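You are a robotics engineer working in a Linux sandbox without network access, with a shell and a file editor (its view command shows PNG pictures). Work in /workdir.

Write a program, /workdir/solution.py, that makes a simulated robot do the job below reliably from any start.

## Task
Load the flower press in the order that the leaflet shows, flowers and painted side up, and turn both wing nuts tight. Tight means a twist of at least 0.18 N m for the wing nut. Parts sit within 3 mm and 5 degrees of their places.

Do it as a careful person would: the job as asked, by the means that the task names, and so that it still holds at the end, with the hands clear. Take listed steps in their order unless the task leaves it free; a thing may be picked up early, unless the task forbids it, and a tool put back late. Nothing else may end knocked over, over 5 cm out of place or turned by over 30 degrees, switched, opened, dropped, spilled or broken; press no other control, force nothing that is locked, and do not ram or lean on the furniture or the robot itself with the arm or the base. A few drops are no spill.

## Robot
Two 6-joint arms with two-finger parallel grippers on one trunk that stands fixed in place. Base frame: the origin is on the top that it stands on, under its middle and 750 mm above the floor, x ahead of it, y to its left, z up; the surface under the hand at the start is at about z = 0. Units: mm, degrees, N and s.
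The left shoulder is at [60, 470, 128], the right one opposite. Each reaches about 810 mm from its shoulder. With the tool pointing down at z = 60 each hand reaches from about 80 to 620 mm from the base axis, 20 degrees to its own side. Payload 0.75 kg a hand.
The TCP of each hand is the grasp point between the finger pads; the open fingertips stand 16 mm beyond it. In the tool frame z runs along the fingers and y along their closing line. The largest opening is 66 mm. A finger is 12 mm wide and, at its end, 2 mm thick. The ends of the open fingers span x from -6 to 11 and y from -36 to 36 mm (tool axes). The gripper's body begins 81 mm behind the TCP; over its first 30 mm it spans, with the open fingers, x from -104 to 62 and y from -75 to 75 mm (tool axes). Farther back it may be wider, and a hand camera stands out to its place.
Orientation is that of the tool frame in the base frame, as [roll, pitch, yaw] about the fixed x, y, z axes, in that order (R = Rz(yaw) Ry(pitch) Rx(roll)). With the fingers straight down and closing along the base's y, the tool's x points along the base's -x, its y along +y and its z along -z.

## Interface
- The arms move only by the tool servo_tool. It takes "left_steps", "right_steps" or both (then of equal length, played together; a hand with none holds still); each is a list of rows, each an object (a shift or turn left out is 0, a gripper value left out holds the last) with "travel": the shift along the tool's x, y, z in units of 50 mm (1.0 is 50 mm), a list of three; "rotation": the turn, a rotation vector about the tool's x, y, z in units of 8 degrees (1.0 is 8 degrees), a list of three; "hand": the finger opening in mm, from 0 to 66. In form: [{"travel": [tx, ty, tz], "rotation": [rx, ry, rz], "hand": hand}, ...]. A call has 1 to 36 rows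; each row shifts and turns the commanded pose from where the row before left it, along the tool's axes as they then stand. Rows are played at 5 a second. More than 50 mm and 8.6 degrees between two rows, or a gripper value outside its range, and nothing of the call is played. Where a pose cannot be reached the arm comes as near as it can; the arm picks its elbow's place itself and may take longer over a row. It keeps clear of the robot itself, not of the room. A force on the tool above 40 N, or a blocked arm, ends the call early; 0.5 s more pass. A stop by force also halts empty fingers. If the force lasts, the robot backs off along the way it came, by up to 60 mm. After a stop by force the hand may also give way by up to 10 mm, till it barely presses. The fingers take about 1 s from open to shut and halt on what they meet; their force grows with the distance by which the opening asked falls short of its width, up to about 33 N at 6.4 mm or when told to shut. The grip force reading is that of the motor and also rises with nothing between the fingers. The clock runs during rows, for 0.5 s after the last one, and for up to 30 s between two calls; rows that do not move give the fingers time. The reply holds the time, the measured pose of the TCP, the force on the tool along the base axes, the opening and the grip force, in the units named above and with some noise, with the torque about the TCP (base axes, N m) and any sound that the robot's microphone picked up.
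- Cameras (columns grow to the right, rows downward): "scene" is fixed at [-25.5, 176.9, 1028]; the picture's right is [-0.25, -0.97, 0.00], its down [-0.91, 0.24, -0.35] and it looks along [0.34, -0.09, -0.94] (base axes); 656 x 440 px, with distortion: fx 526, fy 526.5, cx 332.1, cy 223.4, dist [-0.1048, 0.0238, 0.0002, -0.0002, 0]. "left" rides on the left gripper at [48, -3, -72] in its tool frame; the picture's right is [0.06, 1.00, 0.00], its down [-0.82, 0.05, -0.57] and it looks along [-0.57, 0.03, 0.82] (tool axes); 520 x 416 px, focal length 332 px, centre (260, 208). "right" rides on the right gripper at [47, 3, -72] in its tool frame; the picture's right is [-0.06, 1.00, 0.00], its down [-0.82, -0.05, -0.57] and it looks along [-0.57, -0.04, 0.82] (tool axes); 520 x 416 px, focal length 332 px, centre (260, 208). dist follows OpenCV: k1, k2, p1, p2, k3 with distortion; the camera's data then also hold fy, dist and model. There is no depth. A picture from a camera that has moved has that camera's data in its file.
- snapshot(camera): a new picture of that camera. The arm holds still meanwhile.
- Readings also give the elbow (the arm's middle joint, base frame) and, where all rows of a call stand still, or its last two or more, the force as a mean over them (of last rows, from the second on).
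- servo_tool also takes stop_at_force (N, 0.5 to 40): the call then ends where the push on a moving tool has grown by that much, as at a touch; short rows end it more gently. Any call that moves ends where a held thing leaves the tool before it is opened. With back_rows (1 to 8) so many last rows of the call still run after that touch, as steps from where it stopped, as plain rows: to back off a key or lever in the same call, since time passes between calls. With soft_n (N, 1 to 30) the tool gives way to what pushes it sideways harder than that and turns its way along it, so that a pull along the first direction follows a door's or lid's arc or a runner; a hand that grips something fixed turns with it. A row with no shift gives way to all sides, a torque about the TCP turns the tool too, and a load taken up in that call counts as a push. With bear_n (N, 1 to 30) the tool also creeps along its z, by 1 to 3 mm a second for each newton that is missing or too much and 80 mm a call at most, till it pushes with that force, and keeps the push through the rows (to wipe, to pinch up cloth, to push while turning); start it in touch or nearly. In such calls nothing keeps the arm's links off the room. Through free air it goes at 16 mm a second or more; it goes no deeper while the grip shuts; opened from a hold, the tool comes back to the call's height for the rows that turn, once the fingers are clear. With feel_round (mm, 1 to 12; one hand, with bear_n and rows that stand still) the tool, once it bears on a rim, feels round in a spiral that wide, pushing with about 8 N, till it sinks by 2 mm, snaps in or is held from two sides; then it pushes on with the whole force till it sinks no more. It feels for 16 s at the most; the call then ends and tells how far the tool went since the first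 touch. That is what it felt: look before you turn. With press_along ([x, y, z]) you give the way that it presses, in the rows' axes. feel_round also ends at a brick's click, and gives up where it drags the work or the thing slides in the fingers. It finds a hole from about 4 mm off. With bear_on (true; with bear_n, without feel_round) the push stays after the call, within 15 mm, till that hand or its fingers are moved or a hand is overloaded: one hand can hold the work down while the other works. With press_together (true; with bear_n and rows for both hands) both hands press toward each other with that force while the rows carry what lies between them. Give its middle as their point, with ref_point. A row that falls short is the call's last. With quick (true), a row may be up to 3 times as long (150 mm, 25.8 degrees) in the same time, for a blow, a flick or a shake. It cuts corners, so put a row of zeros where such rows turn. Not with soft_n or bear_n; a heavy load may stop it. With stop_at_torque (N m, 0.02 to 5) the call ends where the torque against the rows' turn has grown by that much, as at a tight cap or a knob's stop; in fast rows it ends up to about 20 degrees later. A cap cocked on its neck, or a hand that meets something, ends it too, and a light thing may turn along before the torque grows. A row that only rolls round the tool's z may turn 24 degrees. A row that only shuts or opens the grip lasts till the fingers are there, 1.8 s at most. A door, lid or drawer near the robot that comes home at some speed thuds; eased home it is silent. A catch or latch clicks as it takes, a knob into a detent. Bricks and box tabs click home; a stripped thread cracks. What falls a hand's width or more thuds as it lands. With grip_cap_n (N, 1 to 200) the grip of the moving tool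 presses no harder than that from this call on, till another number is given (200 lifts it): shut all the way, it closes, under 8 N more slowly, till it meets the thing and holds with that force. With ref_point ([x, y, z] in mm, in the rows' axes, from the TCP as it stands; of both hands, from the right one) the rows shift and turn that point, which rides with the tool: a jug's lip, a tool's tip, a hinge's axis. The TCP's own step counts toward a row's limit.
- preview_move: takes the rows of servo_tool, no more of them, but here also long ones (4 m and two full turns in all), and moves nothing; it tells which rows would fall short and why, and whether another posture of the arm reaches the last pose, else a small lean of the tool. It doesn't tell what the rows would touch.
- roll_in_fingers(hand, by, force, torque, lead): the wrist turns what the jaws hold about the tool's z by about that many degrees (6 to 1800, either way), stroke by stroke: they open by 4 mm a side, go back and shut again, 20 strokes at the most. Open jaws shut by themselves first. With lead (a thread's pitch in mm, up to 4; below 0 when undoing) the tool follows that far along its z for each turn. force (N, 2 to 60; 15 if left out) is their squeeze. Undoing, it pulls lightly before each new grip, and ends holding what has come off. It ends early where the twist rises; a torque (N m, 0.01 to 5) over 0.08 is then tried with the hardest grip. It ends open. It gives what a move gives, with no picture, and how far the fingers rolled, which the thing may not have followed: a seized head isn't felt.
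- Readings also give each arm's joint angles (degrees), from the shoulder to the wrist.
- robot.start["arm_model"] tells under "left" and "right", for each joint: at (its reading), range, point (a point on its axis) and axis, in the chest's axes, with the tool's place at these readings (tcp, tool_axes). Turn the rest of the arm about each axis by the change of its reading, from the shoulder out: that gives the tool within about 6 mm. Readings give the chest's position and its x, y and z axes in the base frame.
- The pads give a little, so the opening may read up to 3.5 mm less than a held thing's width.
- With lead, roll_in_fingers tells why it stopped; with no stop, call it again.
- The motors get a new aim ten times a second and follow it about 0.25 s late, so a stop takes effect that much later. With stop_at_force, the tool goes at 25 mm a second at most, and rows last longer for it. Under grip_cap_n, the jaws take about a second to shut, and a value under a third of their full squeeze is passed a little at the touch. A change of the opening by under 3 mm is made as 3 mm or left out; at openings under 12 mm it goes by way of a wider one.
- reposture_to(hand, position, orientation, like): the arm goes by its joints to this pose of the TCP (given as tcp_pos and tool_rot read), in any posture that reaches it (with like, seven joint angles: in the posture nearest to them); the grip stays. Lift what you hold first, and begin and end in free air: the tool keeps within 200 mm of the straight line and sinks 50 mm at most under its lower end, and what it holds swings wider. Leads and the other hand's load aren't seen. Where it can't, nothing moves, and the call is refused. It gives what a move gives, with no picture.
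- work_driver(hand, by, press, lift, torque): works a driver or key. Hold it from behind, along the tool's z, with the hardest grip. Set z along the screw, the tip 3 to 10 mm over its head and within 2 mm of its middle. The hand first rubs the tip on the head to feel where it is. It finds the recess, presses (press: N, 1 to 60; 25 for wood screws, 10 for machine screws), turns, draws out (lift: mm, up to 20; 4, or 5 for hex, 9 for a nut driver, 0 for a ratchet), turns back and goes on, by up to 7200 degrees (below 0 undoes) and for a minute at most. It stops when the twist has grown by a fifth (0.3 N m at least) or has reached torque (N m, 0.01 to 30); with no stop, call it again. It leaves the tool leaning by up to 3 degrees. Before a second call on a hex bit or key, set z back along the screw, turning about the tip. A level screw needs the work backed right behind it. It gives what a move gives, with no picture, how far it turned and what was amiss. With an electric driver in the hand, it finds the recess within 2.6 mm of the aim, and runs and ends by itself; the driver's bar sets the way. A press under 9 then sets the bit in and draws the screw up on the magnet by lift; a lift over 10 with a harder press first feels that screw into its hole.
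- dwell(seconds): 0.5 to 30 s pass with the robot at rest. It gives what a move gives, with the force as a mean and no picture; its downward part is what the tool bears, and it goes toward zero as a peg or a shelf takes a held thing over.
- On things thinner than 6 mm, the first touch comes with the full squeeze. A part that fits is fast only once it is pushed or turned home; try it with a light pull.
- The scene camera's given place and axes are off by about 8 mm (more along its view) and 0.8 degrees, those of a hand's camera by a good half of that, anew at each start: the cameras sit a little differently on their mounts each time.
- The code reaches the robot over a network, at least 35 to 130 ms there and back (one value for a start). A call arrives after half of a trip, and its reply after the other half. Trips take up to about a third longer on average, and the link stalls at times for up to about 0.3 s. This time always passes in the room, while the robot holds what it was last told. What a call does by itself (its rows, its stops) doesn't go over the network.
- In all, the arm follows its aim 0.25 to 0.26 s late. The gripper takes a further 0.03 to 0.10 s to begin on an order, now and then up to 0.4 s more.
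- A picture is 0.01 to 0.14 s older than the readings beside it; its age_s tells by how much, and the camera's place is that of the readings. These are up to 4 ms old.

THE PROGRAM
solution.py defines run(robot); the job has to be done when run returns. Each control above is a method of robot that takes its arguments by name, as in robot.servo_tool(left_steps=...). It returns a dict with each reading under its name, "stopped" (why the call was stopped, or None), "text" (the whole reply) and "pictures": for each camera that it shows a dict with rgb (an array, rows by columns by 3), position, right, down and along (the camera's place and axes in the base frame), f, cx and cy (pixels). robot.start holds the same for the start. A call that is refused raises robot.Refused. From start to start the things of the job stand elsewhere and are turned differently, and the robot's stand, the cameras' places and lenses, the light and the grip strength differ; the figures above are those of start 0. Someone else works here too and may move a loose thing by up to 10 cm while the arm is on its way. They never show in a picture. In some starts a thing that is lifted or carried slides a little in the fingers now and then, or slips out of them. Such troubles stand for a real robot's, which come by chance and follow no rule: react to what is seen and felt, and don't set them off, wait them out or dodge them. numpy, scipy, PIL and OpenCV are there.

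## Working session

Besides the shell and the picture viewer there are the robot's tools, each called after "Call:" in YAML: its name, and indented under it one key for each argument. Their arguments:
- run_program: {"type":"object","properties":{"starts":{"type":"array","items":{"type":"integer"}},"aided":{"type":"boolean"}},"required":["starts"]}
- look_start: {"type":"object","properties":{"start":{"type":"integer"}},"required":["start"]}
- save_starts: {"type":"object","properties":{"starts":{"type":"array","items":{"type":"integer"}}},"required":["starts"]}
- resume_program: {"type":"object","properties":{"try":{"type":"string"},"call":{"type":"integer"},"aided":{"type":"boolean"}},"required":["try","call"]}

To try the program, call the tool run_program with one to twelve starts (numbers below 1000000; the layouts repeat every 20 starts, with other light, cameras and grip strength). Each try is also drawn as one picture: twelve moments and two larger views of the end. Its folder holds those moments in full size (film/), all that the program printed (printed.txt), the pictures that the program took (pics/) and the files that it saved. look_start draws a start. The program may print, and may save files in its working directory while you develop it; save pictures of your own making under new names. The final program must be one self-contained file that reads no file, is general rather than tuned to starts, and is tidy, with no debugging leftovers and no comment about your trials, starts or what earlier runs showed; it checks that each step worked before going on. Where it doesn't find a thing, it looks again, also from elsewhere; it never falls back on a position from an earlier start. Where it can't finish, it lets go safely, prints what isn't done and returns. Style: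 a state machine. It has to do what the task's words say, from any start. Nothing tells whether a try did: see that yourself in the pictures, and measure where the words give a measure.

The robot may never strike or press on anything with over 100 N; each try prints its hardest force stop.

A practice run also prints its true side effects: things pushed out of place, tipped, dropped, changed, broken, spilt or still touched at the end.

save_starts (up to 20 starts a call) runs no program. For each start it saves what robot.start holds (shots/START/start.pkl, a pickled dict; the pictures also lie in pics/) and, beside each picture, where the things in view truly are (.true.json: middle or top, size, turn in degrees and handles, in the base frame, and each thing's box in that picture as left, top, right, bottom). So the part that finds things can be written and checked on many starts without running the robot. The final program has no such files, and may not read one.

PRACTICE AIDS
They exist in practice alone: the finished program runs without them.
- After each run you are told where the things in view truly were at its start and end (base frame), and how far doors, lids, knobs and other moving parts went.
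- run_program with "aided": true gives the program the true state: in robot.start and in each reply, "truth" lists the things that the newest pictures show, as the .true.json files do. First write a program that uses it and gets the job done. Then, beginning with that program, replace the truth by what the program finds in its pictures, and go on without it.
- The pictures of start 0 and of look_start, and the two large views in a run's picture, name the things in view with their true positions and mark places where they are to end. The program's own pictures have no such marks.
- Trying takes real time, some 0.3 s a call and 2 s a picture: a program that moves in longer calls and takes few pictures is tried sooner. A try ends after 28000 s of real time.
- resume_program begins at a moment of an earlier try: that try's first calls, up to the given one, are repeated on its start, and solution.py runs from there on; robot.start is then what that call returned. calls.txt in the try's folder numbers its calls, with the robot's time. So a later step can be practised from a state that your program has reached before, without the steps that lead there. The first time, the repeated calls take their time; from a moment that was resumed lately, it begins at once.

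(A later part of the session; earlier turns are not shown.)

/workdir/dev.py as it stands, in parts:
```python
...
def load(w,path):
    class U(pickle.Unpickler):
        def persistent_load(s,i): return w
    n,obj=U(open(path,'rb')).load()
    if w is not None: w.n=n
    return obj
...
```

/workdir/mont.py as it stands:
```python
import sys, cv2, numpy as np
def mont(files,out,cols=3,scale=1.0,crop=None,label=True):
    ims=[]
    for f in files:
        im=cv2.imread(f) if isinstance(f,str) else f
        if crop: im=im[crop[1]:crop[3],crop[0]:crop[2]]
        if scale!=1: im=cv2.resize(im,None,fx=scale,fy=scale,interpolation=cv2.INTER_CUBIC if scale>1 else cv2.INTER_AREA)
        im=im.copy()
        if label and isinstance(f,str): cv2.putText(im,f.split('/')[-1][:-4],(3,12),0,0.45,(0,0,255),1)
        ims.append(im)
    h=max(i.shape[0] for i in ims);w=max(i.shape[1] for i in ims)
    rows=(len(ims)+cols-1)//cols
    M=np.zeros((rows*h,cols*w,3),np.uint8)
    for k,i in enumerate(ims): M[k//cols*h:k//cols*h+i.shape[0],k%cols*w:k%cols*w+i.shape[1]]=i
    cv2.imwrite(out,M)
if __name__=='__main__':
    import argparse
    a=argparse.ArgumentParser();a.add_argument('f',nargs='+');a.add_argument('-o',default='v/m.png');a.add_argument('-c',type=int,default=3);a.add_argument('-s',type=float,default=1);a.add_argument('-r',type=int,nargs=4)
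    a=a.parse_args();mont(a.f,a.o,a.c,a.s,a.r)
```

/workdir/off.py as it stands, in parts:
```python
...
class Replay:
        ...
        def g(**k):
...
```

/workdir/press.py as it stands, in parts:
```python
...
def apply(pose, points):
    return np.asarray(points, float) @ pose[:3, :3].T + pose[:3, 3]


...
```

```bash
cd /workdir; cat src/b_view.py | head -330
```

```text
# ---------------------------------------------------------------- outlines
# An outline is, for an eye given in the thing's frame: edge points, outward normals and tangents.

def join(*outlines):
    return tuple(np.vstack(parts) for parts in zip(*outlines))


def level_edge(points, normals):
    return points, normals, np.cross(Z, normals)


def slab_outline(eye, length, width, height):
    """The silhouette of a slab with round corners whose top is at z = 0."""
    xs, ys = np.linspace(6 - length / 2, length / 2 - 6, 40), np.linspace(6 - width / 2, width / 2 - 6, 16)
    points = np.array([(x, s * width / 2, 0) for s in (1, -1) for x in xs]
                      + [(s * length / 2, y, 0) for s in (1, -1) for y in ys])
    normals = np.array([Y * s for s in (1, -1) for _ in xs] + [X * s for s in (1, -1) for _ in ys])
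    points[((eye - points) * normals).sum(1) > 0, 2] = -height
    return level_edge(points, normals)


def circle_outline(centre, radius, count=16, eye=None, side=0):
    """A level circle; with an eye, only its near (side 1) or far (side -1) part."""
    angles = np.arange(count) * 2 * np.pi / count
    normals = np.c_[np.cos(angles), np.sin(angles), 0 * angles]
    if side:
        normals = normals[side * (normals @ (eye - centre) - radius) > 0]
    return level_edge(centre + radius * normals, normals)


def rod_outline(eye, centre, radius, low, high, count):
    """The two flanks of an upright cylinder."""
    way = eye[:2] - centre[:2]
    middle, half = np.arctan2(way[1], way[0]), np.arccos(min(1.0, radius / (np.linalg.norm(way) + 1e-6)))
    normals = np.repeat([[np.cos(a), np.sin(a), 0] for a in (middle + half, middle - half)], count, 0)
    points = np.r_[centre[:2], 0] + radius * normals + np.outer(np.tile(np.linspace(low, high, count), 2), Z)
    return points, normals, np.tile(Z, (2 * count, 1))


def plate_outline(kind):
    def outline(eye):
        return join(slab_outline(eye, PLATE_LENGTH, PLATE_WIDTH, THICKNESS[kind]),
                    circle_outline(X * HOLE_X, HOLE_R), circle_outline(-X * HOLE_X, HOLE_R))
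    return outline


def ring_outline(kind):
    """A spacer or a washer whose top is at z = 0."""
    radius, height, bevel = RING_RADIUS[kind], THICKNESS[kind], RING_BEVEL[kind]

    def outline(eye):
        parts = [circle_outline(-bevel * Z, radius, 56, eye, -1), circle_outline((bevel - height) * Z, radius, 56, eye, 1)]
        if kind == "spacer":
            return join(*parts, circle_outline(0 * Z, HOLE_R, 20))
        if np.hypot(*eye[:2]) > 0.3 * eye[2] and eye[2] < 120:
            parts.append(circle_outline(0 * Z, radius - bevel, 56, eye, 1))
        return join(*parts, circle_outline(0 * Z, HOLE_R, 28, eye, 1), circle_outline(-height * Z, HOLE_R, 28, eye, -1))
    return outline


def nut_bodies():
    """The corners of a wing nut's hub and of both its wings."""
    rim = circle_outline(0 * Z, HUB_R, 20)[0]
    wing = np.array([(x, y, z) for y, z in WING for x in (WING_HALF, -WING_HALF)])
    return [np.vstack([rim + Z * (0.3 - THICKNESS["nut"]), rim + Z * (HUB_TOP - 0.3)]), wing, wing * [1, -1, 1]]


def nut_outline(eye, bodies=nut_bodies()):
    """The silhouette of a wing nut."""
    ahead = unit(Z * NUT_MIDDLE - eye)
    side = unit(np.cross(ahead, X if abs(ahead[0]) < 0.7 else Y))
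    axes = np.array([side, np.cross(ahead, side)])

    def seen(points):
        return (points - eye) @ axes.T / ((points - eye) @ ahead)[:, None] * np.linalg.norm(eye)

    hulls = [body[cv2.convexHull(seen(body).astype(np.float32), returnPoints=False).ravel()] for body in bodies]
    parts = []
    for hull in hulls:
        edges = np.roll(hull, -1, 0) - hull
        ends = np.r_[0, np.cumsum(np.linalg.norm(edges @ axes.T, axis=1))]
        along = np.arange(0.5, ends[-1], 1.3)
        edge = np.searchsorted(ends, along) - 1
        points = hull[edge] + ((along - ends[edge]) / np.diff(ends)[edge])[:, None] * edges[edge]
        normals, outside = unit(np.cross(edges[edge], ahead)), np.ones(len(points), bool)
        for other in hulls:
            if other is not hull:
                corners = seen(other)
                inward = unit(np.roll(corners, -1, 0) - corners)[:, ::-1] * [-1, 1]
                outside &= ((seen(points)[:, None] - corners) * inward).sum(2).min(1) < -0.4
        parts.append((points[outside], normals[outside], unit(edges[edge])[outside]))
    return join(*parts)


def wings_outline(eye):
    """What shows of a wing nut while fingers hold its hub."""
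    outline = nut_outline(eye)
    return tuple(part[abs(outline[0][:, 1]) > HUB_R + 1.7] for part in outline)


def behind_box(eye, points, low, high):
    """Which points a box hides from the eye."""
    ray = points - eye + 1e-9
    a, b = (np.asarray(low) - eye) / ray, (np.asarray(high) - eye) / ray
    enter, leave = np.minimum(a, b).max(1), np.maximum(a, b).min(1)
    return (enter < leave) & (enter < 1) & (leave > 0)


def base_outline(stack, covered=(0.0, 0.0)):
    """The base under plates of this height; covered tells how far other parts reach up each bolt beyond that."""
    def outline(eye):
        parts, top = [slab_outline(eye, BASE_LENGTH, BASE_WIDTH, BASE_SIDE)], BOLT_TOP - BASE_TOP
        for x, extra in zip((HOLE_X, -HOLE_X), covered):
            low = stack + extra + 4
            if low < top - 3:
                parts.append(rod_outline(eye, X * x, BOLT_R, low, top - 2, max(4, int((top - low) / 3))))
                parts.append(circle_outline(np.array([x, 0, top - 0.4]), BOLT_R - 0.1, 24, eye, -1))
        points, normals, tangents = join(*parts)
        half = np.array([PLATE_LENGTH / 2 + 3, PLATE_WIDTH / 2 + 3, 0])
        keep = ~behind_box(eye, points, -half, half + Z * (stack + 1)) | (stack == 0)
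        return points[keep], normals[keep], tangents[keep]
    return outline


def finger_outline(opening):
    def outline(eye):
        parts = []
        for s in (1, -1):
            corners = (FINGER + Y * opening / 2) * [1, s, 1]
            for a, b, count, normal in ((0, 1, 14, X), (2, 3, 10, -Y * s), (3, 4, 16, -Y * s)):
                along = np.linspace(0.1, 0.9, count)[:, None]
                parts.append((corners[a] + along * (corners[b] - corners[a]), np.tile(normal, (count, 1)),
                              np.tile(unit(corners[b] - corners[a]), (count, 1))))
        return join(*parts)
    return outline


# ---------------------------------------------------------------- pictures

# Colours as log(red / green) and log(blue / green) against the table, with how far they may stray.
COLOURS = {
    "tan": (0.135, -0.23, 0.085, 0.125), "tray": (-0.2, -0.16, 0.11, 0.11), "pink": (0.1, 0.04, 0.06, 0.06),
    "blue": (-0.16, 0.12, 0.1, 0.075), "teal": (-0.75, 0.04, 0.5, 0.13), "purple": (0.14, 0.33, 0.16, 0.22),
    "plain": (0.0, 0.0, 0.055, 0.065), "brass": (0.28, -1.2, 0.3, 0.72), "steel": (0.0, 0.06, 0.08, 0.12),
}


class Fit:
    """An outline laid onto a picture: its pose, how well the edges agree, and how firmly they fix the pose."""

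    def __init__(self, pose, share=0.0, count=0, firmness=None):
        self.pose, self.share, self.count, self.firmness = pose, share, count, firmness

    def good(self, share=0.62, count=40):
        return self.share >= share and self.count >= count


def fit_outline(sights, outline, pose, spread, reaches=(6, 4, 3, 2, 2), prior=None):
    """Refines a pose on the edges of one or more views; it stays within about spread of the prior.

    Each sight is a view and the transform that takes the pose into that view's camera frame.
    """
    prior = pose if prior is None else prior
    x, spread = untwist(inv(prior) @ pose), np.asarray(spread, float)
    for reach in reaches:
        traces, found = [], []
        for view, into in sights:
            points, pixels, across = view.trace(outline, into @ prior @ twist(x))
            if len(points) < 10:
                return Fit(prior)
            offset, strength = view.edges(pixels, across, reach)
            traces.append((view, into @ prior, points, pixels + offset[:, None] * across, across))
            found = np.r_[found, strength > 1.0]

        def misses(x):
            return np.concatenate([((view.project(apply(start @ twist(x), points)) - targets) * across).sum(1)
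                                   for view, start, points, targets, across in traces])

        for _ in range(3):
            weight = found / (1 + (misses(x) / (0.3 * reach)) ** 2) / max(0.7, reach / 4)
            x, normal = gauss_newton(lambda x: np.r_[weight * misses(x), x / spread], x, 1)
    agree = found * (np.abs(misses(x)) < 0.45 * max(2, reaches[-1]))
    return Fit(prior @ twist(x), agree.mean(), agree.sum(), normal - np.diag(spread ** -2.0))


def triangulate(views, outline, pose, spread, reaches):
    """Refines a pose in the base frame on several views at once."""
    return fit_outline([(view, inv(view.camera)) for view in views], outline, pose, spread, reaches)


class View:
    """One picture from a hand's camera, evened out in brightness and colour."""

    def __init__(self, arm, picture, opening):
        self.arm, self.opening = arm, opening
        self.f = picture["f"]
        self.centre = np.array([picture["cx"], picture["cy"]]) - 0.5
        self.q = arm.chain.inverse(camera_pose(picture) @ inv(arm.nominal_mount), arm.q)
        self.raw = picture["rgb"]
        self.height, self.width = self.raw.shape[:2]
        self.develop()

    def develop(self):
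        self.free = self.free_of_fingers()
        rgb = self.raw.astype(np.float32) + 1
        clipped = np.clip((rgb.min(2, keepdims=True) - 235) / 20, 0, 1)
        rgb = rgb / (self.arm.white * (1 - clipped) + clipped).astype(np.float32)
        self.rgb = rgb / np.float32(np.percentile(rgb.max(2)[self.free], 80) / 0.82)
        lab = cv2.cvtColor(np.clip(self.rgb / 1.15, 0, 1), cv2.COLOR_RGB2Lab) * np.float32([0.65, 1.1, 1.1])
        self.lab = cv2.GaussianBlur(lab, (0, 0), 0.7)
        smooth = cv2.GaussianBlur(self.rgb, (0, 0), 0.9) + 0.01
        self.red, self.blue = np.log(smooth[..., 0] / smooth[..., 1]), np.log(smooth[..., 2] / smooth[..., 1])
        self.bright = smooth.max(2)

    @property
    def tool(self):
        return self.arm.true_pose(self.q)

    @property
    def camera(self):
        return self.tool @ self.arm.mount

    def project(self, points):
        """Pixels of points given in the camera's frame."""
        return points[..., :2] / np.maximum(points[..., 2:], 1.0) * self.f + self.centre

    def pixels(self, points):
        """Pixels of points given in the base frame."""
        return self.project(apply(inv(self.camera), points))

    def on_level(self, pixels, z):
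        """Where the rays through these pixels meet the height z."""
        camera = self.camera
        offsets = (np.asarray(pixels, float) - self.centre) / self.f
        rays = np.concatenate([offsets, np.ones_like(offsets[..., :1])], -1) @ camera[:3, :3].T
        return camera[:3, 3] + rays * ((z - camera[2, 3]) / np.minimum(rays[..., 2:], -1e-3))

    def free_of_fingers(self):
        mask = np.zeros((self.height, self.width), np.uint8)
        for s in (1, -1):
            root = FINGER[3] + 1.9 * (FINGER[4] - FINGER[3])
            corners = np.vstack([FINGER[0] + Y * 70, FINGER, root, root + Y * 70]) + Y * self.opening / 2
            pixels = self.project(apply(inv(self.arm.mount), corners * [1, s, 1]))
            cv2.fillPoly(mask, [np.round(pixels).astype(np.int32)], 1)
        return cv2.dilate(mask, np.ones((7, 7), np.uint8)) == 0

    def sees(self, pixels, border=3):
        col, row = np.round(pixels[..., 0]).astype(int), np.round(pixels[..., 1]).astype(int)
        inside = (col >= border) & (col < self.width - border) & (row >= border) & (row < self.height - border)
        return inside & self.free[np.clip(row, 0, self.height - 1), np.clip(col, 0, self.width - 1)]

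    def colour(self, name):
        red, blue, red_range, blue_range = COLOURS[name]
        near = ((self.red - red) / red_range) ** 2 + ((self.blue - blue) / blue_range) ** 2 < 1
        return near & (self.bright > (0.15 if name == "brass" else 0.3)) & self.free

    @staticmethod
    def sample(image, pixels):
        pixels = pixels.astype(np.float32)
        return cv2.remap(image, pixels[..., 0], pixels[..., 1], cv2.INTER_LINEAR, borderMode=cv2.BORDER_REPLICATE)

    def trace(self, outline, pose):
        """The visible points of an outline at this pose in the camera's frame, their pixels and their normals."""
        points, normals, tangents = outline(inv(pose)[:3, 3])
        seen = apply(pose, points)
        pixels = self.project(seen)
        across = unit((self.project(apply(pose, points + 0.1 * tangents)) - pixels)[:, ::-1] * [1, -1])
        across *= np.sign(((self.project(apply(pose, points + 0.1 * normals)) - pixels) * across).sum(1))[:, None]
        keep = self.sees(pixels) & (seen[:, 2] > 20)
        return points[keep], pixels[keep], across[keep]

    def edges(self, pixels, across, reach):
        """How far the likeliest edge lies along each normal, and its strength."""
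        steps = np.arange(-reach - 1, reach + 1.01, 0.5)
        along = across[:, ::-1] * [1, -1]
        line = pixels[:, None] + steps[:, None] * across[:, None]
        profile = sum(self.sample(self.lab, line + k * along[:, None]) for k in (-1, 0, 1)) / 3
        slope = np.linalg.norm(profile[:, 2:] - profile[:, :-2], axis=2)
        steps, inner = steps[2:-2], slope[:, 1:-1]
        peaks = (inner >= slope[:, 2:]) & (inner >= slope[:, :-2]) & self.sees(line[:, 2:-2], 1)
        score = peaks * inner * np.exp(-0.5 * (steps / reach) ** 2)
        rows, best = np.arange(len(pixels)), score.argmax(1)
        a, b, c = slope[rows, best], slope[rows, best + 1], slope[rows, best + 2]
        return steps[best] + np.clip(0.25 * (a - c) / np.minimum(a - 2 * b + c, -1e-6), -0.5, 0.5), score.max(1)

    def slide(self, outline, pose, reach, swing, step=2.0):
        """Tries shifts and turns of a pose (camera frame) within its own plane for the best-matching edges."""
        points, pixels, across = self.trace(outline, pose)
        if len(points) < 10:
            return pose
        grid = np.arange(-reach, reach + 0.01, step)
        offsets = np.array([(x, y, 0) for x in grid for y in grid])
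        best = (-1, pose)
        for angle in np.arange(-swing, swing + 0.01, step):
            tried = self.project(apply(pose, apply(turn(Z, angle), points) + offsets[:, None]))
            span = across * max(1.5, 0.6 * step * self.f / pose[2, 3])
            jump = np.linalg.norm(self.sample(self.lab, tried + span) - self.sample(self.lab, tried - span), axis=2)
            score = (np.minimum(jump, 14) * self.sees(tried)).sum(1)
            if score.max() > best[0]:
                best = (score.max(), pose @ shift(*offsets[score.argmax()]) @ turn(Z, angle))
        return best[1]

    def fit(self, outline, pose, spread, reaches=(6, 4, 3, 2, 2), prior=None):
        """Refines a pose given in the camera's frame."""
        return fit_outline([(self, np.eye(4))], outline, pose, spread, reaches, prior)

    def locate(self, outline, pose, reach=0, swing=0):
        """Finds a thing that lies level near this pose (base frame)."""
        camera = self.camera
        seen = inv(camera) @ pose
        if reach:
            seen = self.slide(outline, seen, reach, swing)
        doubt = self.arm.doubt
        fit = self.fit(outline, seen, [8, 8, 0.6 * doubt, 0.2 * doubt, 0.2 * doubt, 6],
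                       (12, 9, 6, 4, 3, 2, 2) if doubt > 2 else (7, 5, 3, 2, 2))
        fit.seen, fit.pose = fit.pose, camera @ fit.pose
        return fit

    def held(self, kind, held, spread):
        """The fit of a part between the fingers, near this pose in the tool's frame."""
        prior = inv(self.arm.mount) @ held
        if kind in RING_RADIUS:
            self.free = np.ones_like(self.free)
            outline, reaches = ring_outline(kind), (3, 2, 2)
        else:
            outline, reaches = nut_outline if kind == "nut" else plate_outline(kind), (6, 4, 3, 2, 2)
        near = [shift(x) for x in (0, 1.2, -1.2, 2.5, -2.5, 4, -4)]
        near += [shift(x) @ turn(Y, s * spread[4]) for x in (0, 2, -2) for s in (1, -1)]
        fit = max((self.fit(outline, prior @ start, spread, reaches, prior) for start in near), key=lambda fit: fit.count)
```

```bash
cd /workdir; cat src/b_view.py | tail -n +331; cat t47.py
```

```text
        if not fit.good(0.6, 20):
            slid = itertools.product((-6, -3, 0, 3, 6), (-9, -6, -3, 0, 3, 6, 9), (-20, -10, 0, 10, 20))
            fits = [self.fit(outline, prior @ shift(x, 0, z) @ turn(Y, pitch), spread, reaches) for x, z, pitch in slid]
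            fit = max([fit] + [other for other in fits if other.good(0.7, 20)], key=lambda fit: fit.count)
        fit.pose = self.arm.mount @ fit.pose
        return fit

    def clutter(self, pose, length, width):
        """How much there is to see within a level box."""
        xs, ys = np.meshgrid(np.arange(-length / 2, length / 2 + 0.1), np.arange(-width / 2, width / 2 + 0.1))
        patch = self.sample(self.lab, self.pixels(apply(pose, np.dstack([xs, ys, 0 * xs]))))
        return np.abs(np.gradient(patch, axis=(0, 1))).mean()

    def from_above(self, z, scale=2.5, reach=330.0):
        """A grid of points on the level z round the spot looked at, their pixels and which are visible."""
        middle = self.on_level(self.centre - [0, 60], z)
        steps = np.arange(-reach, reach, scale)
        grid = np.dstack([*np.meshgrid(middle[0] + steps, middle[1] + steps), np.full((len(steps),) * 2, z)])
        pixels = self.pixels(grid)
        steep = np.linalg.norm(grid[..., :2] - self.camera[:2, 3], axis=2) < 1.8 * (self.camera[2, 3] - z)
        return grid, pixels, self.sees(pixels) & steep

    def stencil(self, z, layers, period=180, most=4, scale=2.5):
        """Level poses at which coloured boxes match best.

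        Each layer is (colour mask, weight, box, box cut out of it), a box being (middle x, length, width).
        """
        grid, pixels, visible = self.from_above(z, scale)
        steps = np.arange(-125, 125.1, scale)
        xs, ys = np.meshgrid(steps, steps)
        maps = [self.sample(layer[0].astype(np.float32), pixels) * visible for layer in layers]
        visible = visible.astype(np.float32)
        best, best_yaw = np.full(visible.shape, -9.0), np.zeros(visible.shape)
        for yaw in range(0, period, 6):
            c, s = np.cos(np.radians(yaw)), np.sin(np.radians(yaw))
            u, v, score = c * xs + s * ys, c * ys - s * xs, 0
            for image, (_, weight, *boxes) in zip(maps, layers):
                inside = [(abs(u - x) <= length / 2) & (abs(v) <= width / 2) for x, length, width in boxes]
                kernel = (inside[0] & ~inside[1] if len(boxes) > 1 else inside[0]).astype(np.float32)
                kernel /= kernel.sum()
                cover = cv2.filter2D(visible, -1, kernel, borderType=cv2.BORDER_CONSTANT)
                share = cv2.filter2D(image, -1, kernel, borderType=cv2.BORDER_CONSTANT)
                score = score + weight * share / (0.3 + 0.7 * cover)
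            best_yaw[score > best] = yaw
            best = np.maximum(best, score)
        found = []
        for _ in range(most):
            at = np.unravel_index(best.argmax(), best.shape)
            found.append((best[at], flat(*grid[at], best_yaw[at])))
            local = apply(inv(found[-1][1]), grid)
            best[(abs(local[..., 0]) < 100) & (abs(local[..., 1]) < 45)] = -9
        return found

    def share(self, mask, pose, length, width):
        """The part of a level box's visible area that the mask covers, and the part that is visible."""
        xs, ys = np.meshgrid(np.linspace(-length / 2, length / 2, 41), np.linspace(-width / 2, width / 2, 15))
        pixels = self.pixels(apply(pose, np.dstack([xs, ys, 0 * xs])))
        visible = self.sees(pixels)
        return (self.sample(mask.astype(np.float32), pixels) * visible).sum() / max(1, visible.sum()), visible.mean()

    def plate_kind(self, pose):
        """Which plate lies at this pose, by its colours; None if none."""
        shares = {name: self.share(self.colour(name), pose, PLATE_LENGTH - 10, PLATE_WIDTH - 8)[0]
                  for name in ("tan", "pink", "blue", "teal", "purple", "plain")}
        if shares["purple"] > 0.03 and shares["plain"] > 0.35:
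            return "lavender"
        for name, kind, least in (("tan", "card", 0.7), ("teal", "board", 0.4), ("blue", "daisy", 0.3),
                                  ("pink", "fern", 0.3)):
            if shares[name] > least:
                return kind
        return None

    def leaning_plate(self, kind, pose):
        """The best fit of a plate that is seen near this pose but need not lie level."""
        outline, camera, fits = plate_outline(kind), self.camera, []
        for roll, pitch in itertools.product(range(-36, 37, 12), range(-16, 17, 8)):
            lean = turn(Y, pitch) @ turn(X, roll)
            z = max(pose[2, 3], THICKNESS[kind] + abs(lean[2, :2]) @ (PLATE_LENGTH, PLATE_WIDTH) / 2)
            start = inv(camera) @ flat(*self.on_level(self.pixels(pose[:3, 3]), z), heading(pose)) @ lean
            fits.append(self.fit(outline, self.slide(outline, start, 10, 6), (8, 8, 12, 6, 4, 6), (9, 6, 4, 3, 2, 2)))
        fit = max(fits, key=lambda fit: fit.count)
        fit.pose = camera @ fit.pose
        return fit

    def plates(self, kind, leaning=False):
        """Fits of all plates of this kind in view: on the tray's rails, lower down or, if asked for, leaning."""
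        whole, around = (0, PLATE_LENGTH, PLATE_WIDTH), (0, PLATE_LENGTH + 24, PLATE_WIDTH + 24)
        if kind == "lavender":
            mask = self.colour("purple")
            body = mask | self.colour("plain")
            layers = [(mask, 1.2, (31, 50, 28)), (body, 0.4, whole), (body, -0.3, around, whole)]
        else:
            mask = self.colour({"card": "tan", "fern": "pink", "daisy": "blue", "board": "teal"}[kind])
            layers = [(mask, 1, (0, PLATE_LENGTH, PLATE_WIDTH), (0, 110, 30)), (mask, -1, around, whole)]
        if mask.sum() < 100:
            return []
        fits = []
        for level in (RAIL_TOP, 0.0):
            z = level + THICKNESS[kind]
            for score, pose in self.stencil(z, layers, 360 if kind == "lavender" else 180, 4 if kind == "card" else 1):
                if score > 0.4 and all(apart(pose, other.pose) > 35 for other in fits):
                    fit = self.locate(plate_outline(kind), pose, 8, 6)
                    if leaning and not fit.good(count=50):
                        fit = self.leaning_plate(kind, pose)
                    if fit.good(count=50) and self.plate_kind(fit.pose) == kind:
                        fits.append(fit)
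            if fits and kind != "card":
                break
        return fits

    def base(self, stack, covered):
        """The fit of the press's base, if it is in view."""
        mask, whole = self.colour("tan"), (0, BASE_LENGTH + 4, BASE_WIDTH + 4)
        around = (0, BASE_LENGTH + 34, BASE_WIDTH + 34)
        layers = [(mask, 1, whole, (0, PLATE_LENGTH, PLATE_WIDTH)), (mask | self.colour("tray"), -1, around, whole)]
        for score, pose in self.stencil(BASE_TOP - 3, layers, most=2):
            if score > 0.35:
                fit = self.locate(base_outline(stack, covered), shift(z=3) @ pose, 10, 6)
                if fit.good():
                    return fit
        return None

    def rings(self, kind, z):
        """Fits of the spacers or washers in view whose tops lie at about this height."""
        grid, pixels, visible = self.from_above(z, 1.0, 230.0)
        lab, radius = self.sample(self.lab, pixels), RING_RADIUS[kind]
        tint = self.sample(self.colour("tan" if kind == "spacer" else "steel").astype(np.float32), pixels) * visible
        face, rim, bore = np.zeros((3, *visible.shape), np.float32)
        for angle in np.arange(12) * np.pi / 6:
            def at(image, distance):
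                return np.roll(image, np.round(distance * np.array([np.sin(angle), np.cos(angle)])).astype(int), (0, 1))
            face += at(tint, 7) / 12
            rim += np.minimum(np.linalg.norm(at(lab, radius + 2.5) - at(lab, radius - 2.5), axis=2) / 9, 1) / 12
            bore += np.minimum(np.linalg.norm(at(lab, 6) - at(lab, 2), axis=2) / 12, 1) / 12
        score, fits = face * rim * bore, []
        while score.max() > 0.3 and len(fits) < 6:
            spot = grid[np.unravel_index(score.argmax(), score.shape)]
            score[np.linalg.norm(grid - spot, axis=2) < 16] = 0
            fit = self.fit(ring_outline(kind), inv(self.camera) @ shift(*spot), (3, 3, 3, 1, 1, 1), (4, 3, 2, 2))
            fit.pose = self.camera @ fit.pose
            fits.append(fit)
        return fits

    def shows_plate(self, kind, pose):
        """Whether a plate lies at this pose; a card's edges hardly show against the base, so its colour has to do."""
        fit = self.locate(plate_outline(kind), pose, 6, 2)
        LOG.append((kind, round(fit.share, 2), fit.count, self.plate_kind(pose), (fit.pose - pose)[:3, 3]))  # dev
        if kind == "card":
            return self.plate_kind(pose) == kind
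        return self.plate_kind(fit.pose) == kind and fit.good(0.55) and np.linalg.norm((fit.pose - pose)[:3, 3]) < 7

    def shows_ring(self, kind, pose):
        """Whether a spacer or a washer sits level on a bolt at this pose."""
        fit = triangulate([self], ring_outline(kind), pose, (3, 3, 1.5, 1, 1, 0.1), (12, 9, 6, 4, 3))
        face = np.array([circle_outline(0 * Z, radius, 24)[0] for radius in (6, 7, 8, 9)])
        pixels = self.pixels(apply(fit.pose, face))
        tan, teal = (self.sample(self.colour(name).astype(np.float32), pixels).mean() for name in ("tan", "teal"))
        LOG.append((kind, round(fit.share, 2), fit.count, round(tan, 2), round(teal, 2), (fit.pose - pose)[:3, 3]))  # dev
        return (fit.good(0.5, 20) and np.linalg.norm((fit.pose - pose)[:3, 3]) < 6.5 and teal < 0.15
                and (tan > 0.4) == (kind == "spacer"))

    def brassiness(self):
        """From 0 to 1, how much each pixel looks like brass; a glaring highlight may be."""
        yellow = np.clip((-self.blue - 0.3) / 0.3, 0, 1) * (self.red > -0.08) * (self.bright > 0.12)
        return np.maximum(yellow, 0.6 * np.clip((self.bright - 1.0) / 0.1, 0, 1)).astype(np.float32)

    def brass_spots(self, z):
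        """Places at this height where there is about a nut's worth of brass."""
        grid, pixels, visible = self.from_above(z, 2.0, 260.0)
        brass = self.sample(self.colour("brass").astype(np.float32), pixels) * visible
        amount = 4 * cv2.filter2D(brass, -1, cv2.getStructuringElement(cv2.MORPH_ELLIPSE, (25, 25)).astype(np.float32))
        spots = []
        while amount.max() > 45 and len(spots) < 5:
            near = np.linalg.norm(grid - grid[np.unravel_index(amount.argmax(), amount.shape)], axis=2) < 25
            spots.append(np.average(grid[near], 0, brass[near] + 1e-6))
            amount[np.linalg.norm(grid - spots[-1], axis=2) < 42] = 0
        return spots

    def nut_guesses(self, outline, poses, plane, most=8):
        """Those of these poses, shifted within a plane, in which a nut's silhouette best matches the brass."""
        image, into, guesses = cv2.GaussianBlur(self.brassiness(), (0, 0), 1.0), inv(self.camera), []
        grid, middle = np.arange(-12, 12.1, 1.5), apply(poses[0], Z * NUT_MIDDLE)
        offsets = np.array([(a, b) for a in grid for b in grid]) @ plane
        moved = self.pixels(middle + offsets) - self.pixels(middle)
        for pose in poses:
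            _, pixels, across = self.trace(outline, into @ pose)
            tried = pixels + moved[:, None]
            if len(pixels) > 20:
                score = (self.sample(image, tried - 2.5 * across) - self.sample(image, tried + 2.5 * across)).sum(1)
                guesses.append((score.max() / (len(pixels) + 30), shift(*offsets[score.argmax()]) @ pose))
        return [pose for _, pose in sorted(guesses, key=lambda guess: -guess[0])[:most]]


def locate_nut(views, outline, poses, plane, spread):
    """The best fit of a wing nut that is in about one of these poses, give or take a shift within a plane."""
    guesses = views[0].nut_guesses(outline, poses, plane)
    fits = [triangulate(views, outline, pose, spread, (9, 6, 4, 3, 3, 2)) for pose in guesses]
    return max(fits, key=lambda fit: fit.share, default=Fit(None))


# ---------------------------------------------------------------- the leaflet

# How strongly a panel that shows each plate is tinted green, yellow, pink and blue.
DRAWN = {"card": (0.01, 0.33, 0.01, 0.01), "lavender": (0.0, 0.13, 0.02, 0.0), "fern": (0.0, 0.12, 0.14, 0.0),
         "daisy": (0.12, 0.13, 0.02, 0.07), "board": (0.42, 0.13, 0.0, 0.0)}


def stroke(y, height, length, slope=0.0):
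    """Points along a line on the leaflet's sheet, given by its middle, in the leaflet's frame."""
    along = np.linspace(-length / 2, length / 2, 14)
    return apply(turn(Y, LEAFLET_LEAN), np.c_[0 * along, y + along, height + slope * along])


def locate_leaflet(views):
    """The leaflet's pose, found by its two drawings of the finished press, and how well they match (0 to 1)."""
    teal = np.vstack([stroke(-143, 38, 80), stroke(-143, 57, 80), stroke(-22, 53, 70, 0.25)])
    brown = np.vstack([stroke(-143, 29, 100), stroke(-143, 66, 100), stroke(-15, 29, 80, 0.24)])
    paper = np.vstack([stroke(-143, 16, 100), stroke(-143, 79, 100), stroke(-15, 14, 80, 0.24)])
    layers = []
    for view in views:
        tints = [np.clip(-view.red / 0.3, 0, 1), np.clip(-view.blue / 0.35, 0, 1) * (view.red > 0)]
        layers += [(view, image.astype(np.float32), points)
                   for image, points in zip(tints + [1 - np.maximum(*tints)], (teal, brown, paper))]

    def search(middle, reach, step):
        xs, ys, yaws = (np.arange(m - r, m + r + 0.1, s) for m, r, s in zip(middle, reach, step))
        places, best = np.array([(x, y, 0) for x in xs for y in ys]), (-1, middle)
        for yaw in yaws:
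            hits, seen = np.zeros((2, len(layers), len(places)))
            for i, (view, image, points) in enumerate(layers):
                pixels = view.pixels(apply(turn(Z, yaw), points) + places[:, None])
                visible = view.sees(pixels)
                hits[i], seen[i] = (view.sample(image, pixels) * visible).mean(1), visible.mean(1)
            hits, seen = (values.reshape(-1, 3, len(places)).sum(0) for values in (hits, seen))
            score = (hits / np.maximum(seen, 0.9)).prod(0) ** (1 / 3)
            best = max(best, (score.max(), (*places[score.argmax(), :2], yaw)))
        return best

    score, (x, y, yaw) = search(search((550, 20, 0), (102, 228, 16), (6, 8, 8))[1], (9, 9, 6), (1.5, 1.5, 1))
    return flat(x, y, 0, yaw), score


def read_leaflet(views, leaflet):
    """The plates that panels 2 to 9 show, in order; None if a panel is not in view."""
    kinds, costs = ["card"] * 3 + list(DRAWN), []
    for panel in range(1, 9):
        y, height = 161 - 79.5 * (panel % 5), 218 - 85 * (panel // 5)
        patch, tints = apply(leaflet, [stroke(y, height + up, 50, 0.25) for up in np.arange(-22, 22.1, 1.5)]), []
        for view in views:
            if view.sees(view.pixels(patch)).all():
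                rgb = view.sample(view.rgb, view.pixels(patch)).reshape(-1, 3)
                rgb = rgb / np.median(rgb[rgb.sum(1) >= np.percentile(rgb.sum(1), 75)], 0)
                red, blue = np.log(rgb[:, [0, 2]] / rgb[:, [1]]).T
                tints.append(np.percentile([-red, -blue, red + blue, blue], 90, axis=1))
        if not tints:
            return None
        costs.append([np.linalg.norm(np.mean(tints, 0) - DRAWN[kind]) for kind in kinds])
    return [kinds[column] for column in linear_sum_assignment(costs)[1]]
LOG = []  # dev
import sys,pickle,glob,os
from off import *
def samples(d,s):
    st=pickle.load(open(d+'/start.pkl','rb')); ch=Chain(st,s); aim=None; out=[]
    for i,(n,k,r) in enumerate(records(d),1):
        if isinstance(r,str) or n=='snapshot': continue
        rows=k.get(s+'_steps') if n=='servo_tool' else None
        read=read_pose(r,s)
        if r['stopped']: aim=None
        if rows and aim is not None:
            aims=[aim]
            for x in rows: aims.append(aims[-1]@frame(rot(np.array(x.get('rotation',[0,0,0]))*8),np.array(x.get('travel',[0,0,0]))*50))
            aim=aims[-1]; q=ch.inverse(read,np.array(r[s+'_joint angles'])[Chain.MOVING]); qs=[q]
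            for a in aims[::-1]:
                z=ch.inverse(a,qs[-1]); qs.append(z if z is not None else qs[-1])
            qs=np.array(qs[1:][::-1]); run=np.zeros(6)
            for j in range(6):
                for v in np.diff(qs[:,j])[::-1]:
                    if run[j]*v<0 and abs(v)>0.02: break
                    run[j]+=v
            pose,ax,pts=ch.forward(q)
            way=unit((pts[4]-pts[1])*[1,1,0]); com=apply(pose,[-10,0,-100])
            lev=[(p-pts[1])@way for p in (pts[2],pts[4],com)]
            wr=[np.cross(com-pts[j],-Z)@ax[j] for j in (3,4,5)]
            if read[2,3]>60 and np.linalg.norm(r[s+'_wrist_force'])<19:
                out.append(dict(i=i,e=qs[-1]-q,run=run,lev=np.array(lev),wr=np.array(wr),rows=len(rows),q=q,F=r[s+'_wrist_force'],T=r[s+'_wrist_torque'],ax=ax,pts=pts,pose=pose,w=r[s+'_gripper_width']))
        if n=='reposture_to' and k['hand']==s:
            aim=frame(rot(Z*k['orientation'][2])@rot(Y*k['orientation'][1])@rot(X*k['orientation'][0]),k['position'])
    return out
if __name__=='__main__':
    data={}
    for d in sorted(glob.glob('runs/04[1-4]*')+glob.glob('runs/033*')):
        for s in('left','right'):
            o=samples(d,s)
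            if len(o)>35: data[d[5:]+s[0]]=o
    pickle.dump(data,open('sag.pkl','wb'))
    for k,o in data.items():
        line=f'{k:14s}'
        for j in (1,2):
            oo=[x for x in o if abs(x['run'][j])>2.5]
            sg=np.array([np.sign(x['run'][j]) for x in oo]); e=np.array([x['e'][j] for x in oo])
            L=np.array([x['lev'][1]-(x['lev'][0] if j==2 else 0) for x in oo])/400
            A=np.c_[np.ones(len(e)),L-1,sg,sg*(L-1)]; p=np.linalg.lstsq(A,e,rcond=None)[0]
            line+=f' | n={len(e):3d} {p} sd={np.std(A@p-e):.2f}'
        print(line)
```

```bash
cd /workdir; cat > t48.py <<'E'
import pickle,numpy as np
from off import *
np.set_printoptions(precision=3,suppress=True,linewidth=200)
data=pickle.load(open('sag.pkl','rb'))
def tau(x):
    p=x['pose'][:3,3]; F=np.array(x['F']); T=np.array(x['T'])
    return np.array([x['ax'][j]@(np.cross((p-x['pts'][j])/1000,F)+T) for j in range(6)])
def grav(x):
    "gravity torques of unit masses at elbow, wrist and the hand"
    com=apply(x['pose'],[-10,0,-100]); out=np.zeros((6,3))
    for j in range(6):
        for m,(p,first) in enumerate(((x['pts'][2],2),(x['pts'][4],4),(com,6))):
            if j<first: out[j,m]=x['ax'][j]@np.cross((p-x['pts'][j])/1000,-Z)
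    return out
if __name__=='__main__':
  for k,o in data.items():
    t=np.array([tau(x) for x in o]); e=np.array([x['e'] for x in o]); g=np.array([grav(x) for x in o])
    print(k,len(o))
    for j in range(6):
        cols=[t[:,j],np.ones(len(o))]+([g[:,j,0],g[:,j,1]] if j==1 else [g[:,j,1]] if j==2 else [])+([g[:,j,2]] if j else [])
        A=np.array(cols).T; w=np.ones(len(o))
        for _ in range(5):
            p=np.linalg.lstsq(A*w[:,None],e[:,j]*w,rcond=None)[0]; r=A@p-e[:,j]; w=1/np.sqrt(1+(r/(2*np.median(abs(r))+1e-6))**2)
        print('   j',j,p,'sd',round(r.std(),3),'mad',round(1.48*np.median(abs(r)),3),'sd e',round(e[:,j].std(),2))
E
python3 t48.py | head -90
```

```text
033_start15r 50
   j 0 [-0.043 -0.055] sd 0.205 mad 0.209 sd e 0.21
   j 1 [-0.363 -0.135  2.401 -8.534  7.335] sd 0.579 mad 0.418 sd e 0.66
   j 2 [-0.199  0.379 -2.625 -0.349] sd 0.435 mad 0.359 sd e 0.56
   j 3 [-0.143  0.078 -3.059] sd 0.127 mad 0.135 sd e 0.13
   j 4 [-0.023 -0.027 -3.587] sd 0.363 mad 0.356 sd e 0.37
   j 5 [  -1.872    0.037 -101.617] sd 0.295 mad 0.25 sd e 0.3
041_start19l 103
   j 0 [-0.34 -0.01] sd 0.313 mad 0.215 sd e 0.47
   j 1 [ -0.17   -1.965   0.811  14.056 -11.564] sd 0.682 mad 0.499 sd e 0.91
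   j 2 [-0.156 -0.125 -1.834 -0.148] sd 0.507 mad 0.525 sd e 0.63
   j 3 [-0.297  0.098  2.306] sd 0.175 mad 0.12 sd e 0.2
   j 4 [ 0.003  0.235 -3.666] sd 0.36 mad 0.35 sd e 0.37
   j 5 [ -1.195  -0.129 -58.02 ] sd 0.422 mad 0.222 sd e 0.51
041_start19r 97
   j 0 [-0.226 -0.124] sd 0.313 mad 0.151 sd e 0.38
   j 1 [ -0.192   2.848  10.277 -10.29   -2.014] sd 0.644 mad 0.557 sd e 0.76
   j 2 [-0.05  -0.805  0.109  2.457] sd 0.777 mad 0.578 sd e 0.78
   j 3 [-0.291  0.215 -1.804] sd 0.191 mad 0.169 sd e 0.2
   j 4 [-0.061 -0.214 -6.306] sd 0.456 mad 0.395 sd e 0.49
   j 5 [ -4.787  -0.055 -19.223] sd 0.293 mad 0.288 sd e 0.39
042_start15r 40
   j 0 [0.003 0.018] sd 0.144 mad 0.136 sd e 0.14
   j 1 [-0.183  2.618  9.506 -4.495 -6.313] sd 0.627 mad 0.68 sd e 0.71
   j 2 [-0.133  1.453  0.017 -6.849] sd 0.474 mad 0.363 sd e 0.55
   j 3 [-0.077  0.027 -0.119] sd 0.155 mad 0.106 sd e 0.15
   j 4 [ 0.029  0.064 -2.222] sd 0.352 mad 0.315 sd e 0.36
   j 5 [ -2.119   0.166 -48.704] sd 0.236 mad 0.266 sd e 0.24
042_start19l 43
   j 0 [0.068 0.08 ] sd 0.114 mad 0.117 sd e 0.12
   j 1 [ -0.219  24.498  88.011 -75.09  -11.685] sd 0.484 mad 0.35 sd e 0.57
   j 2 [ -0.055 -28.289  86.924   7.179] sd 0.544 mad 0.349 sd e 0.59
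   j 3 [-0.182  0.07  -5.381] sd 0.162 mad 0.134 sd e 0.17
   j 4 [-0.016 -0.074 -1.174] sd 0.306 mad 0.264 sd e 0.31
   j 5 [  0.358   0.05  -43.823] sd 0.231 mad 0.185 sd e 0.23
043_start21l 42
   j 0 [0.007 0.089] sd 0.146 mad 0.116 sd e 0.15
   j 1 [-0.288 -1.72  -1.439  0.636  1.208] sd 0.643 mad 0.489 sd e 0.68
   j 2 [-0.157  1.52  -3.428 -3.182] sd 0.375 mad 0.332 sd e 0.48
   j 3 [-0.523  0.021 -1.802] sd 0.204 mad 0.181 sd e 0.23
   j 4 [-0.035  0.049 -7.352] sd 0.316 mad 0.319 sd e 0.33
   j 5 [ 1.934  0.16  13.796] sd 0.256 mad 0.268 sd e 0.27
043_start21r 478
   j 0 [-0.051 -0.347] sd 0.149 mad 0.125 sd e 0.15
   j 1 [ -0.417   1.718  12.051 -18.869   8.582] sd 0.625 mad 0.65 sd e 0.75
   j 2 [-0.016 -0.145 -8.34   9.204] sd 0.373 mad 0.266 sd e 0.39
   j 3 [-0.024  0.312  1.375] sd 0.124 mad 0.103 sd e 0.12
   j 4 [ -0.07   -0.793 -39.633] sd 0.477 mad 0.459 sd e 0.52
   j 5 [-6.054 -0.346 -4.308] sd 0.286 mad 0.267 sd e 0.42
043_start27l 55
   j 0 [-0.034  0.031] sd 0.209 mad 0.125 sd e 0.21
   j 1 [  1.16  -16.623 -53.936  61.413  -9.139] sd 0.554 mad 0.59 sd e 0.7
   j 2 [ -0.24    4.984  -0.728 -18.574] sd 0.445 mad 0.322 sd e 0.66
   j 3 [-0.401  0.035 -9.127] sd 0.116 mad 0.113 sd e 0.16
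   j 4 [ 0.066  0.012 -9.74 ] sd 0.262 mad 0.236 sd e 0.3
   j 5 [  -0.863    0.086 -131.928] sd 0.312 mad 0.26 sd e 0.31
043_start27r 78
   j 0 [ 0.037 -0.032] sd 0.166 mad 0.151 sd e 0.17
   j 1 [  0.602  15.69   51.031 -61.3     6.498] sd 0.616 mad 0.616 sd e 0.71
   j 2 [ -0.198   1.192   5.682 -11.504] sd 0.461 mad 0.247 sd e 0.67
   j 3 [ -0.297   0.173 -12.114] sd 0.169 mad 0.161 sd e 0.21
   j 4 [ 0.064 -0.053 -3.784] sd 0.303 mad 0.346 sd e 0.33
   j 5 [  -2.204    0.066 -227.279] sd 0.26 mad 0.27 sd e 0.27
044_start28l 216
   j 0 [0.025 0.095] sd 0.295 mad 0.209 sd e 0.3
   j 1 [ -0.135  -3.157  -8.402  26.672 -17.914] sd 0.793 mad 0.718 sd e 0.83
   j 2 [ -0.184  11.009 -46.198   3.907] sd 1.017 mad 0.877 sd e 1.16
   j 3 [ -0.52   -0.121 -10.475] sd 0.162 mad 0.169 sd e 0.2
   j 4 [ 0.097  0.58  -3.254] sd 0.593 mad 0.553 sd e 0.62
   j 5 [  -0.274    0.167 -547.663] sd 0.367 mad 0.281 sd e 0.39
044_start28r 147
   j 0 [-0.04   0.024] sd 0.224 mad 0.201 sd e 0.22
   j 1 [ 0.13   1.189  8.595  1.154 -9.508] sd 0.656 mad 0.672 sd e 0.66
   j 2 [-0.126 -4.502 17.209 -3.028] sd 0.775 mad 0.553 sd e 0.8
   j 3 [-0.247  0.029 -3.457] sd 0.153 mad 0.158 sd e 0.16
   j 4 [ 0.006  0.09  -4.149] sd 0.392 mad 0.358 sd e 0.4
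   j 5 [ 0.347  0.071 24.461] sd 0.243 mad 0.278 sd e 0.24
044_start29l 107
   j 0 [-0.093 -0.035] sd 0.198 mad 0.131 sd e 0.2
   j 1 [  0.021   9.291  35.425 -21.265 -13.92 ] sd 0.655 mad 0.582 sd e 0.68
   j 2 [ -0.178   4.648 -14.911  -2.021] sd 0.703 mad 0.423 sd e 0.81
   j 3 [-0.139  0.094 -0.876] sd 0.141 mad 0.142 sd e 0.14
   j 4 [ 0.014 -0.126 -5.492] sd 0.507 mad 0.338 sd e 0.52
   j 5 [ -0.759   0.024 -53.104] sd 0.235 mad 0.216 sd e 0.24
044_start29r 74
   j 0 [-0.029  0.017] sd 0.231 mad 0.194 sd e 0.23
   j 1 [  0.162   6.594  24.205 -23.324  -1.173] sd 0.597 mad 0.658 sd e 0.63
   j 2 [-0.199 -0.046  2.727 -4.116] sd 0.507 mad 0.346 sd e 0.65
   j 3 [-0.286  0.14  -4.858] sd 0.135 mad 0.12 sd e 0.15
   j 4 [ 0.072  0.022 -4.021] sd 0.353 mad 0.377 sd e 0.38
```

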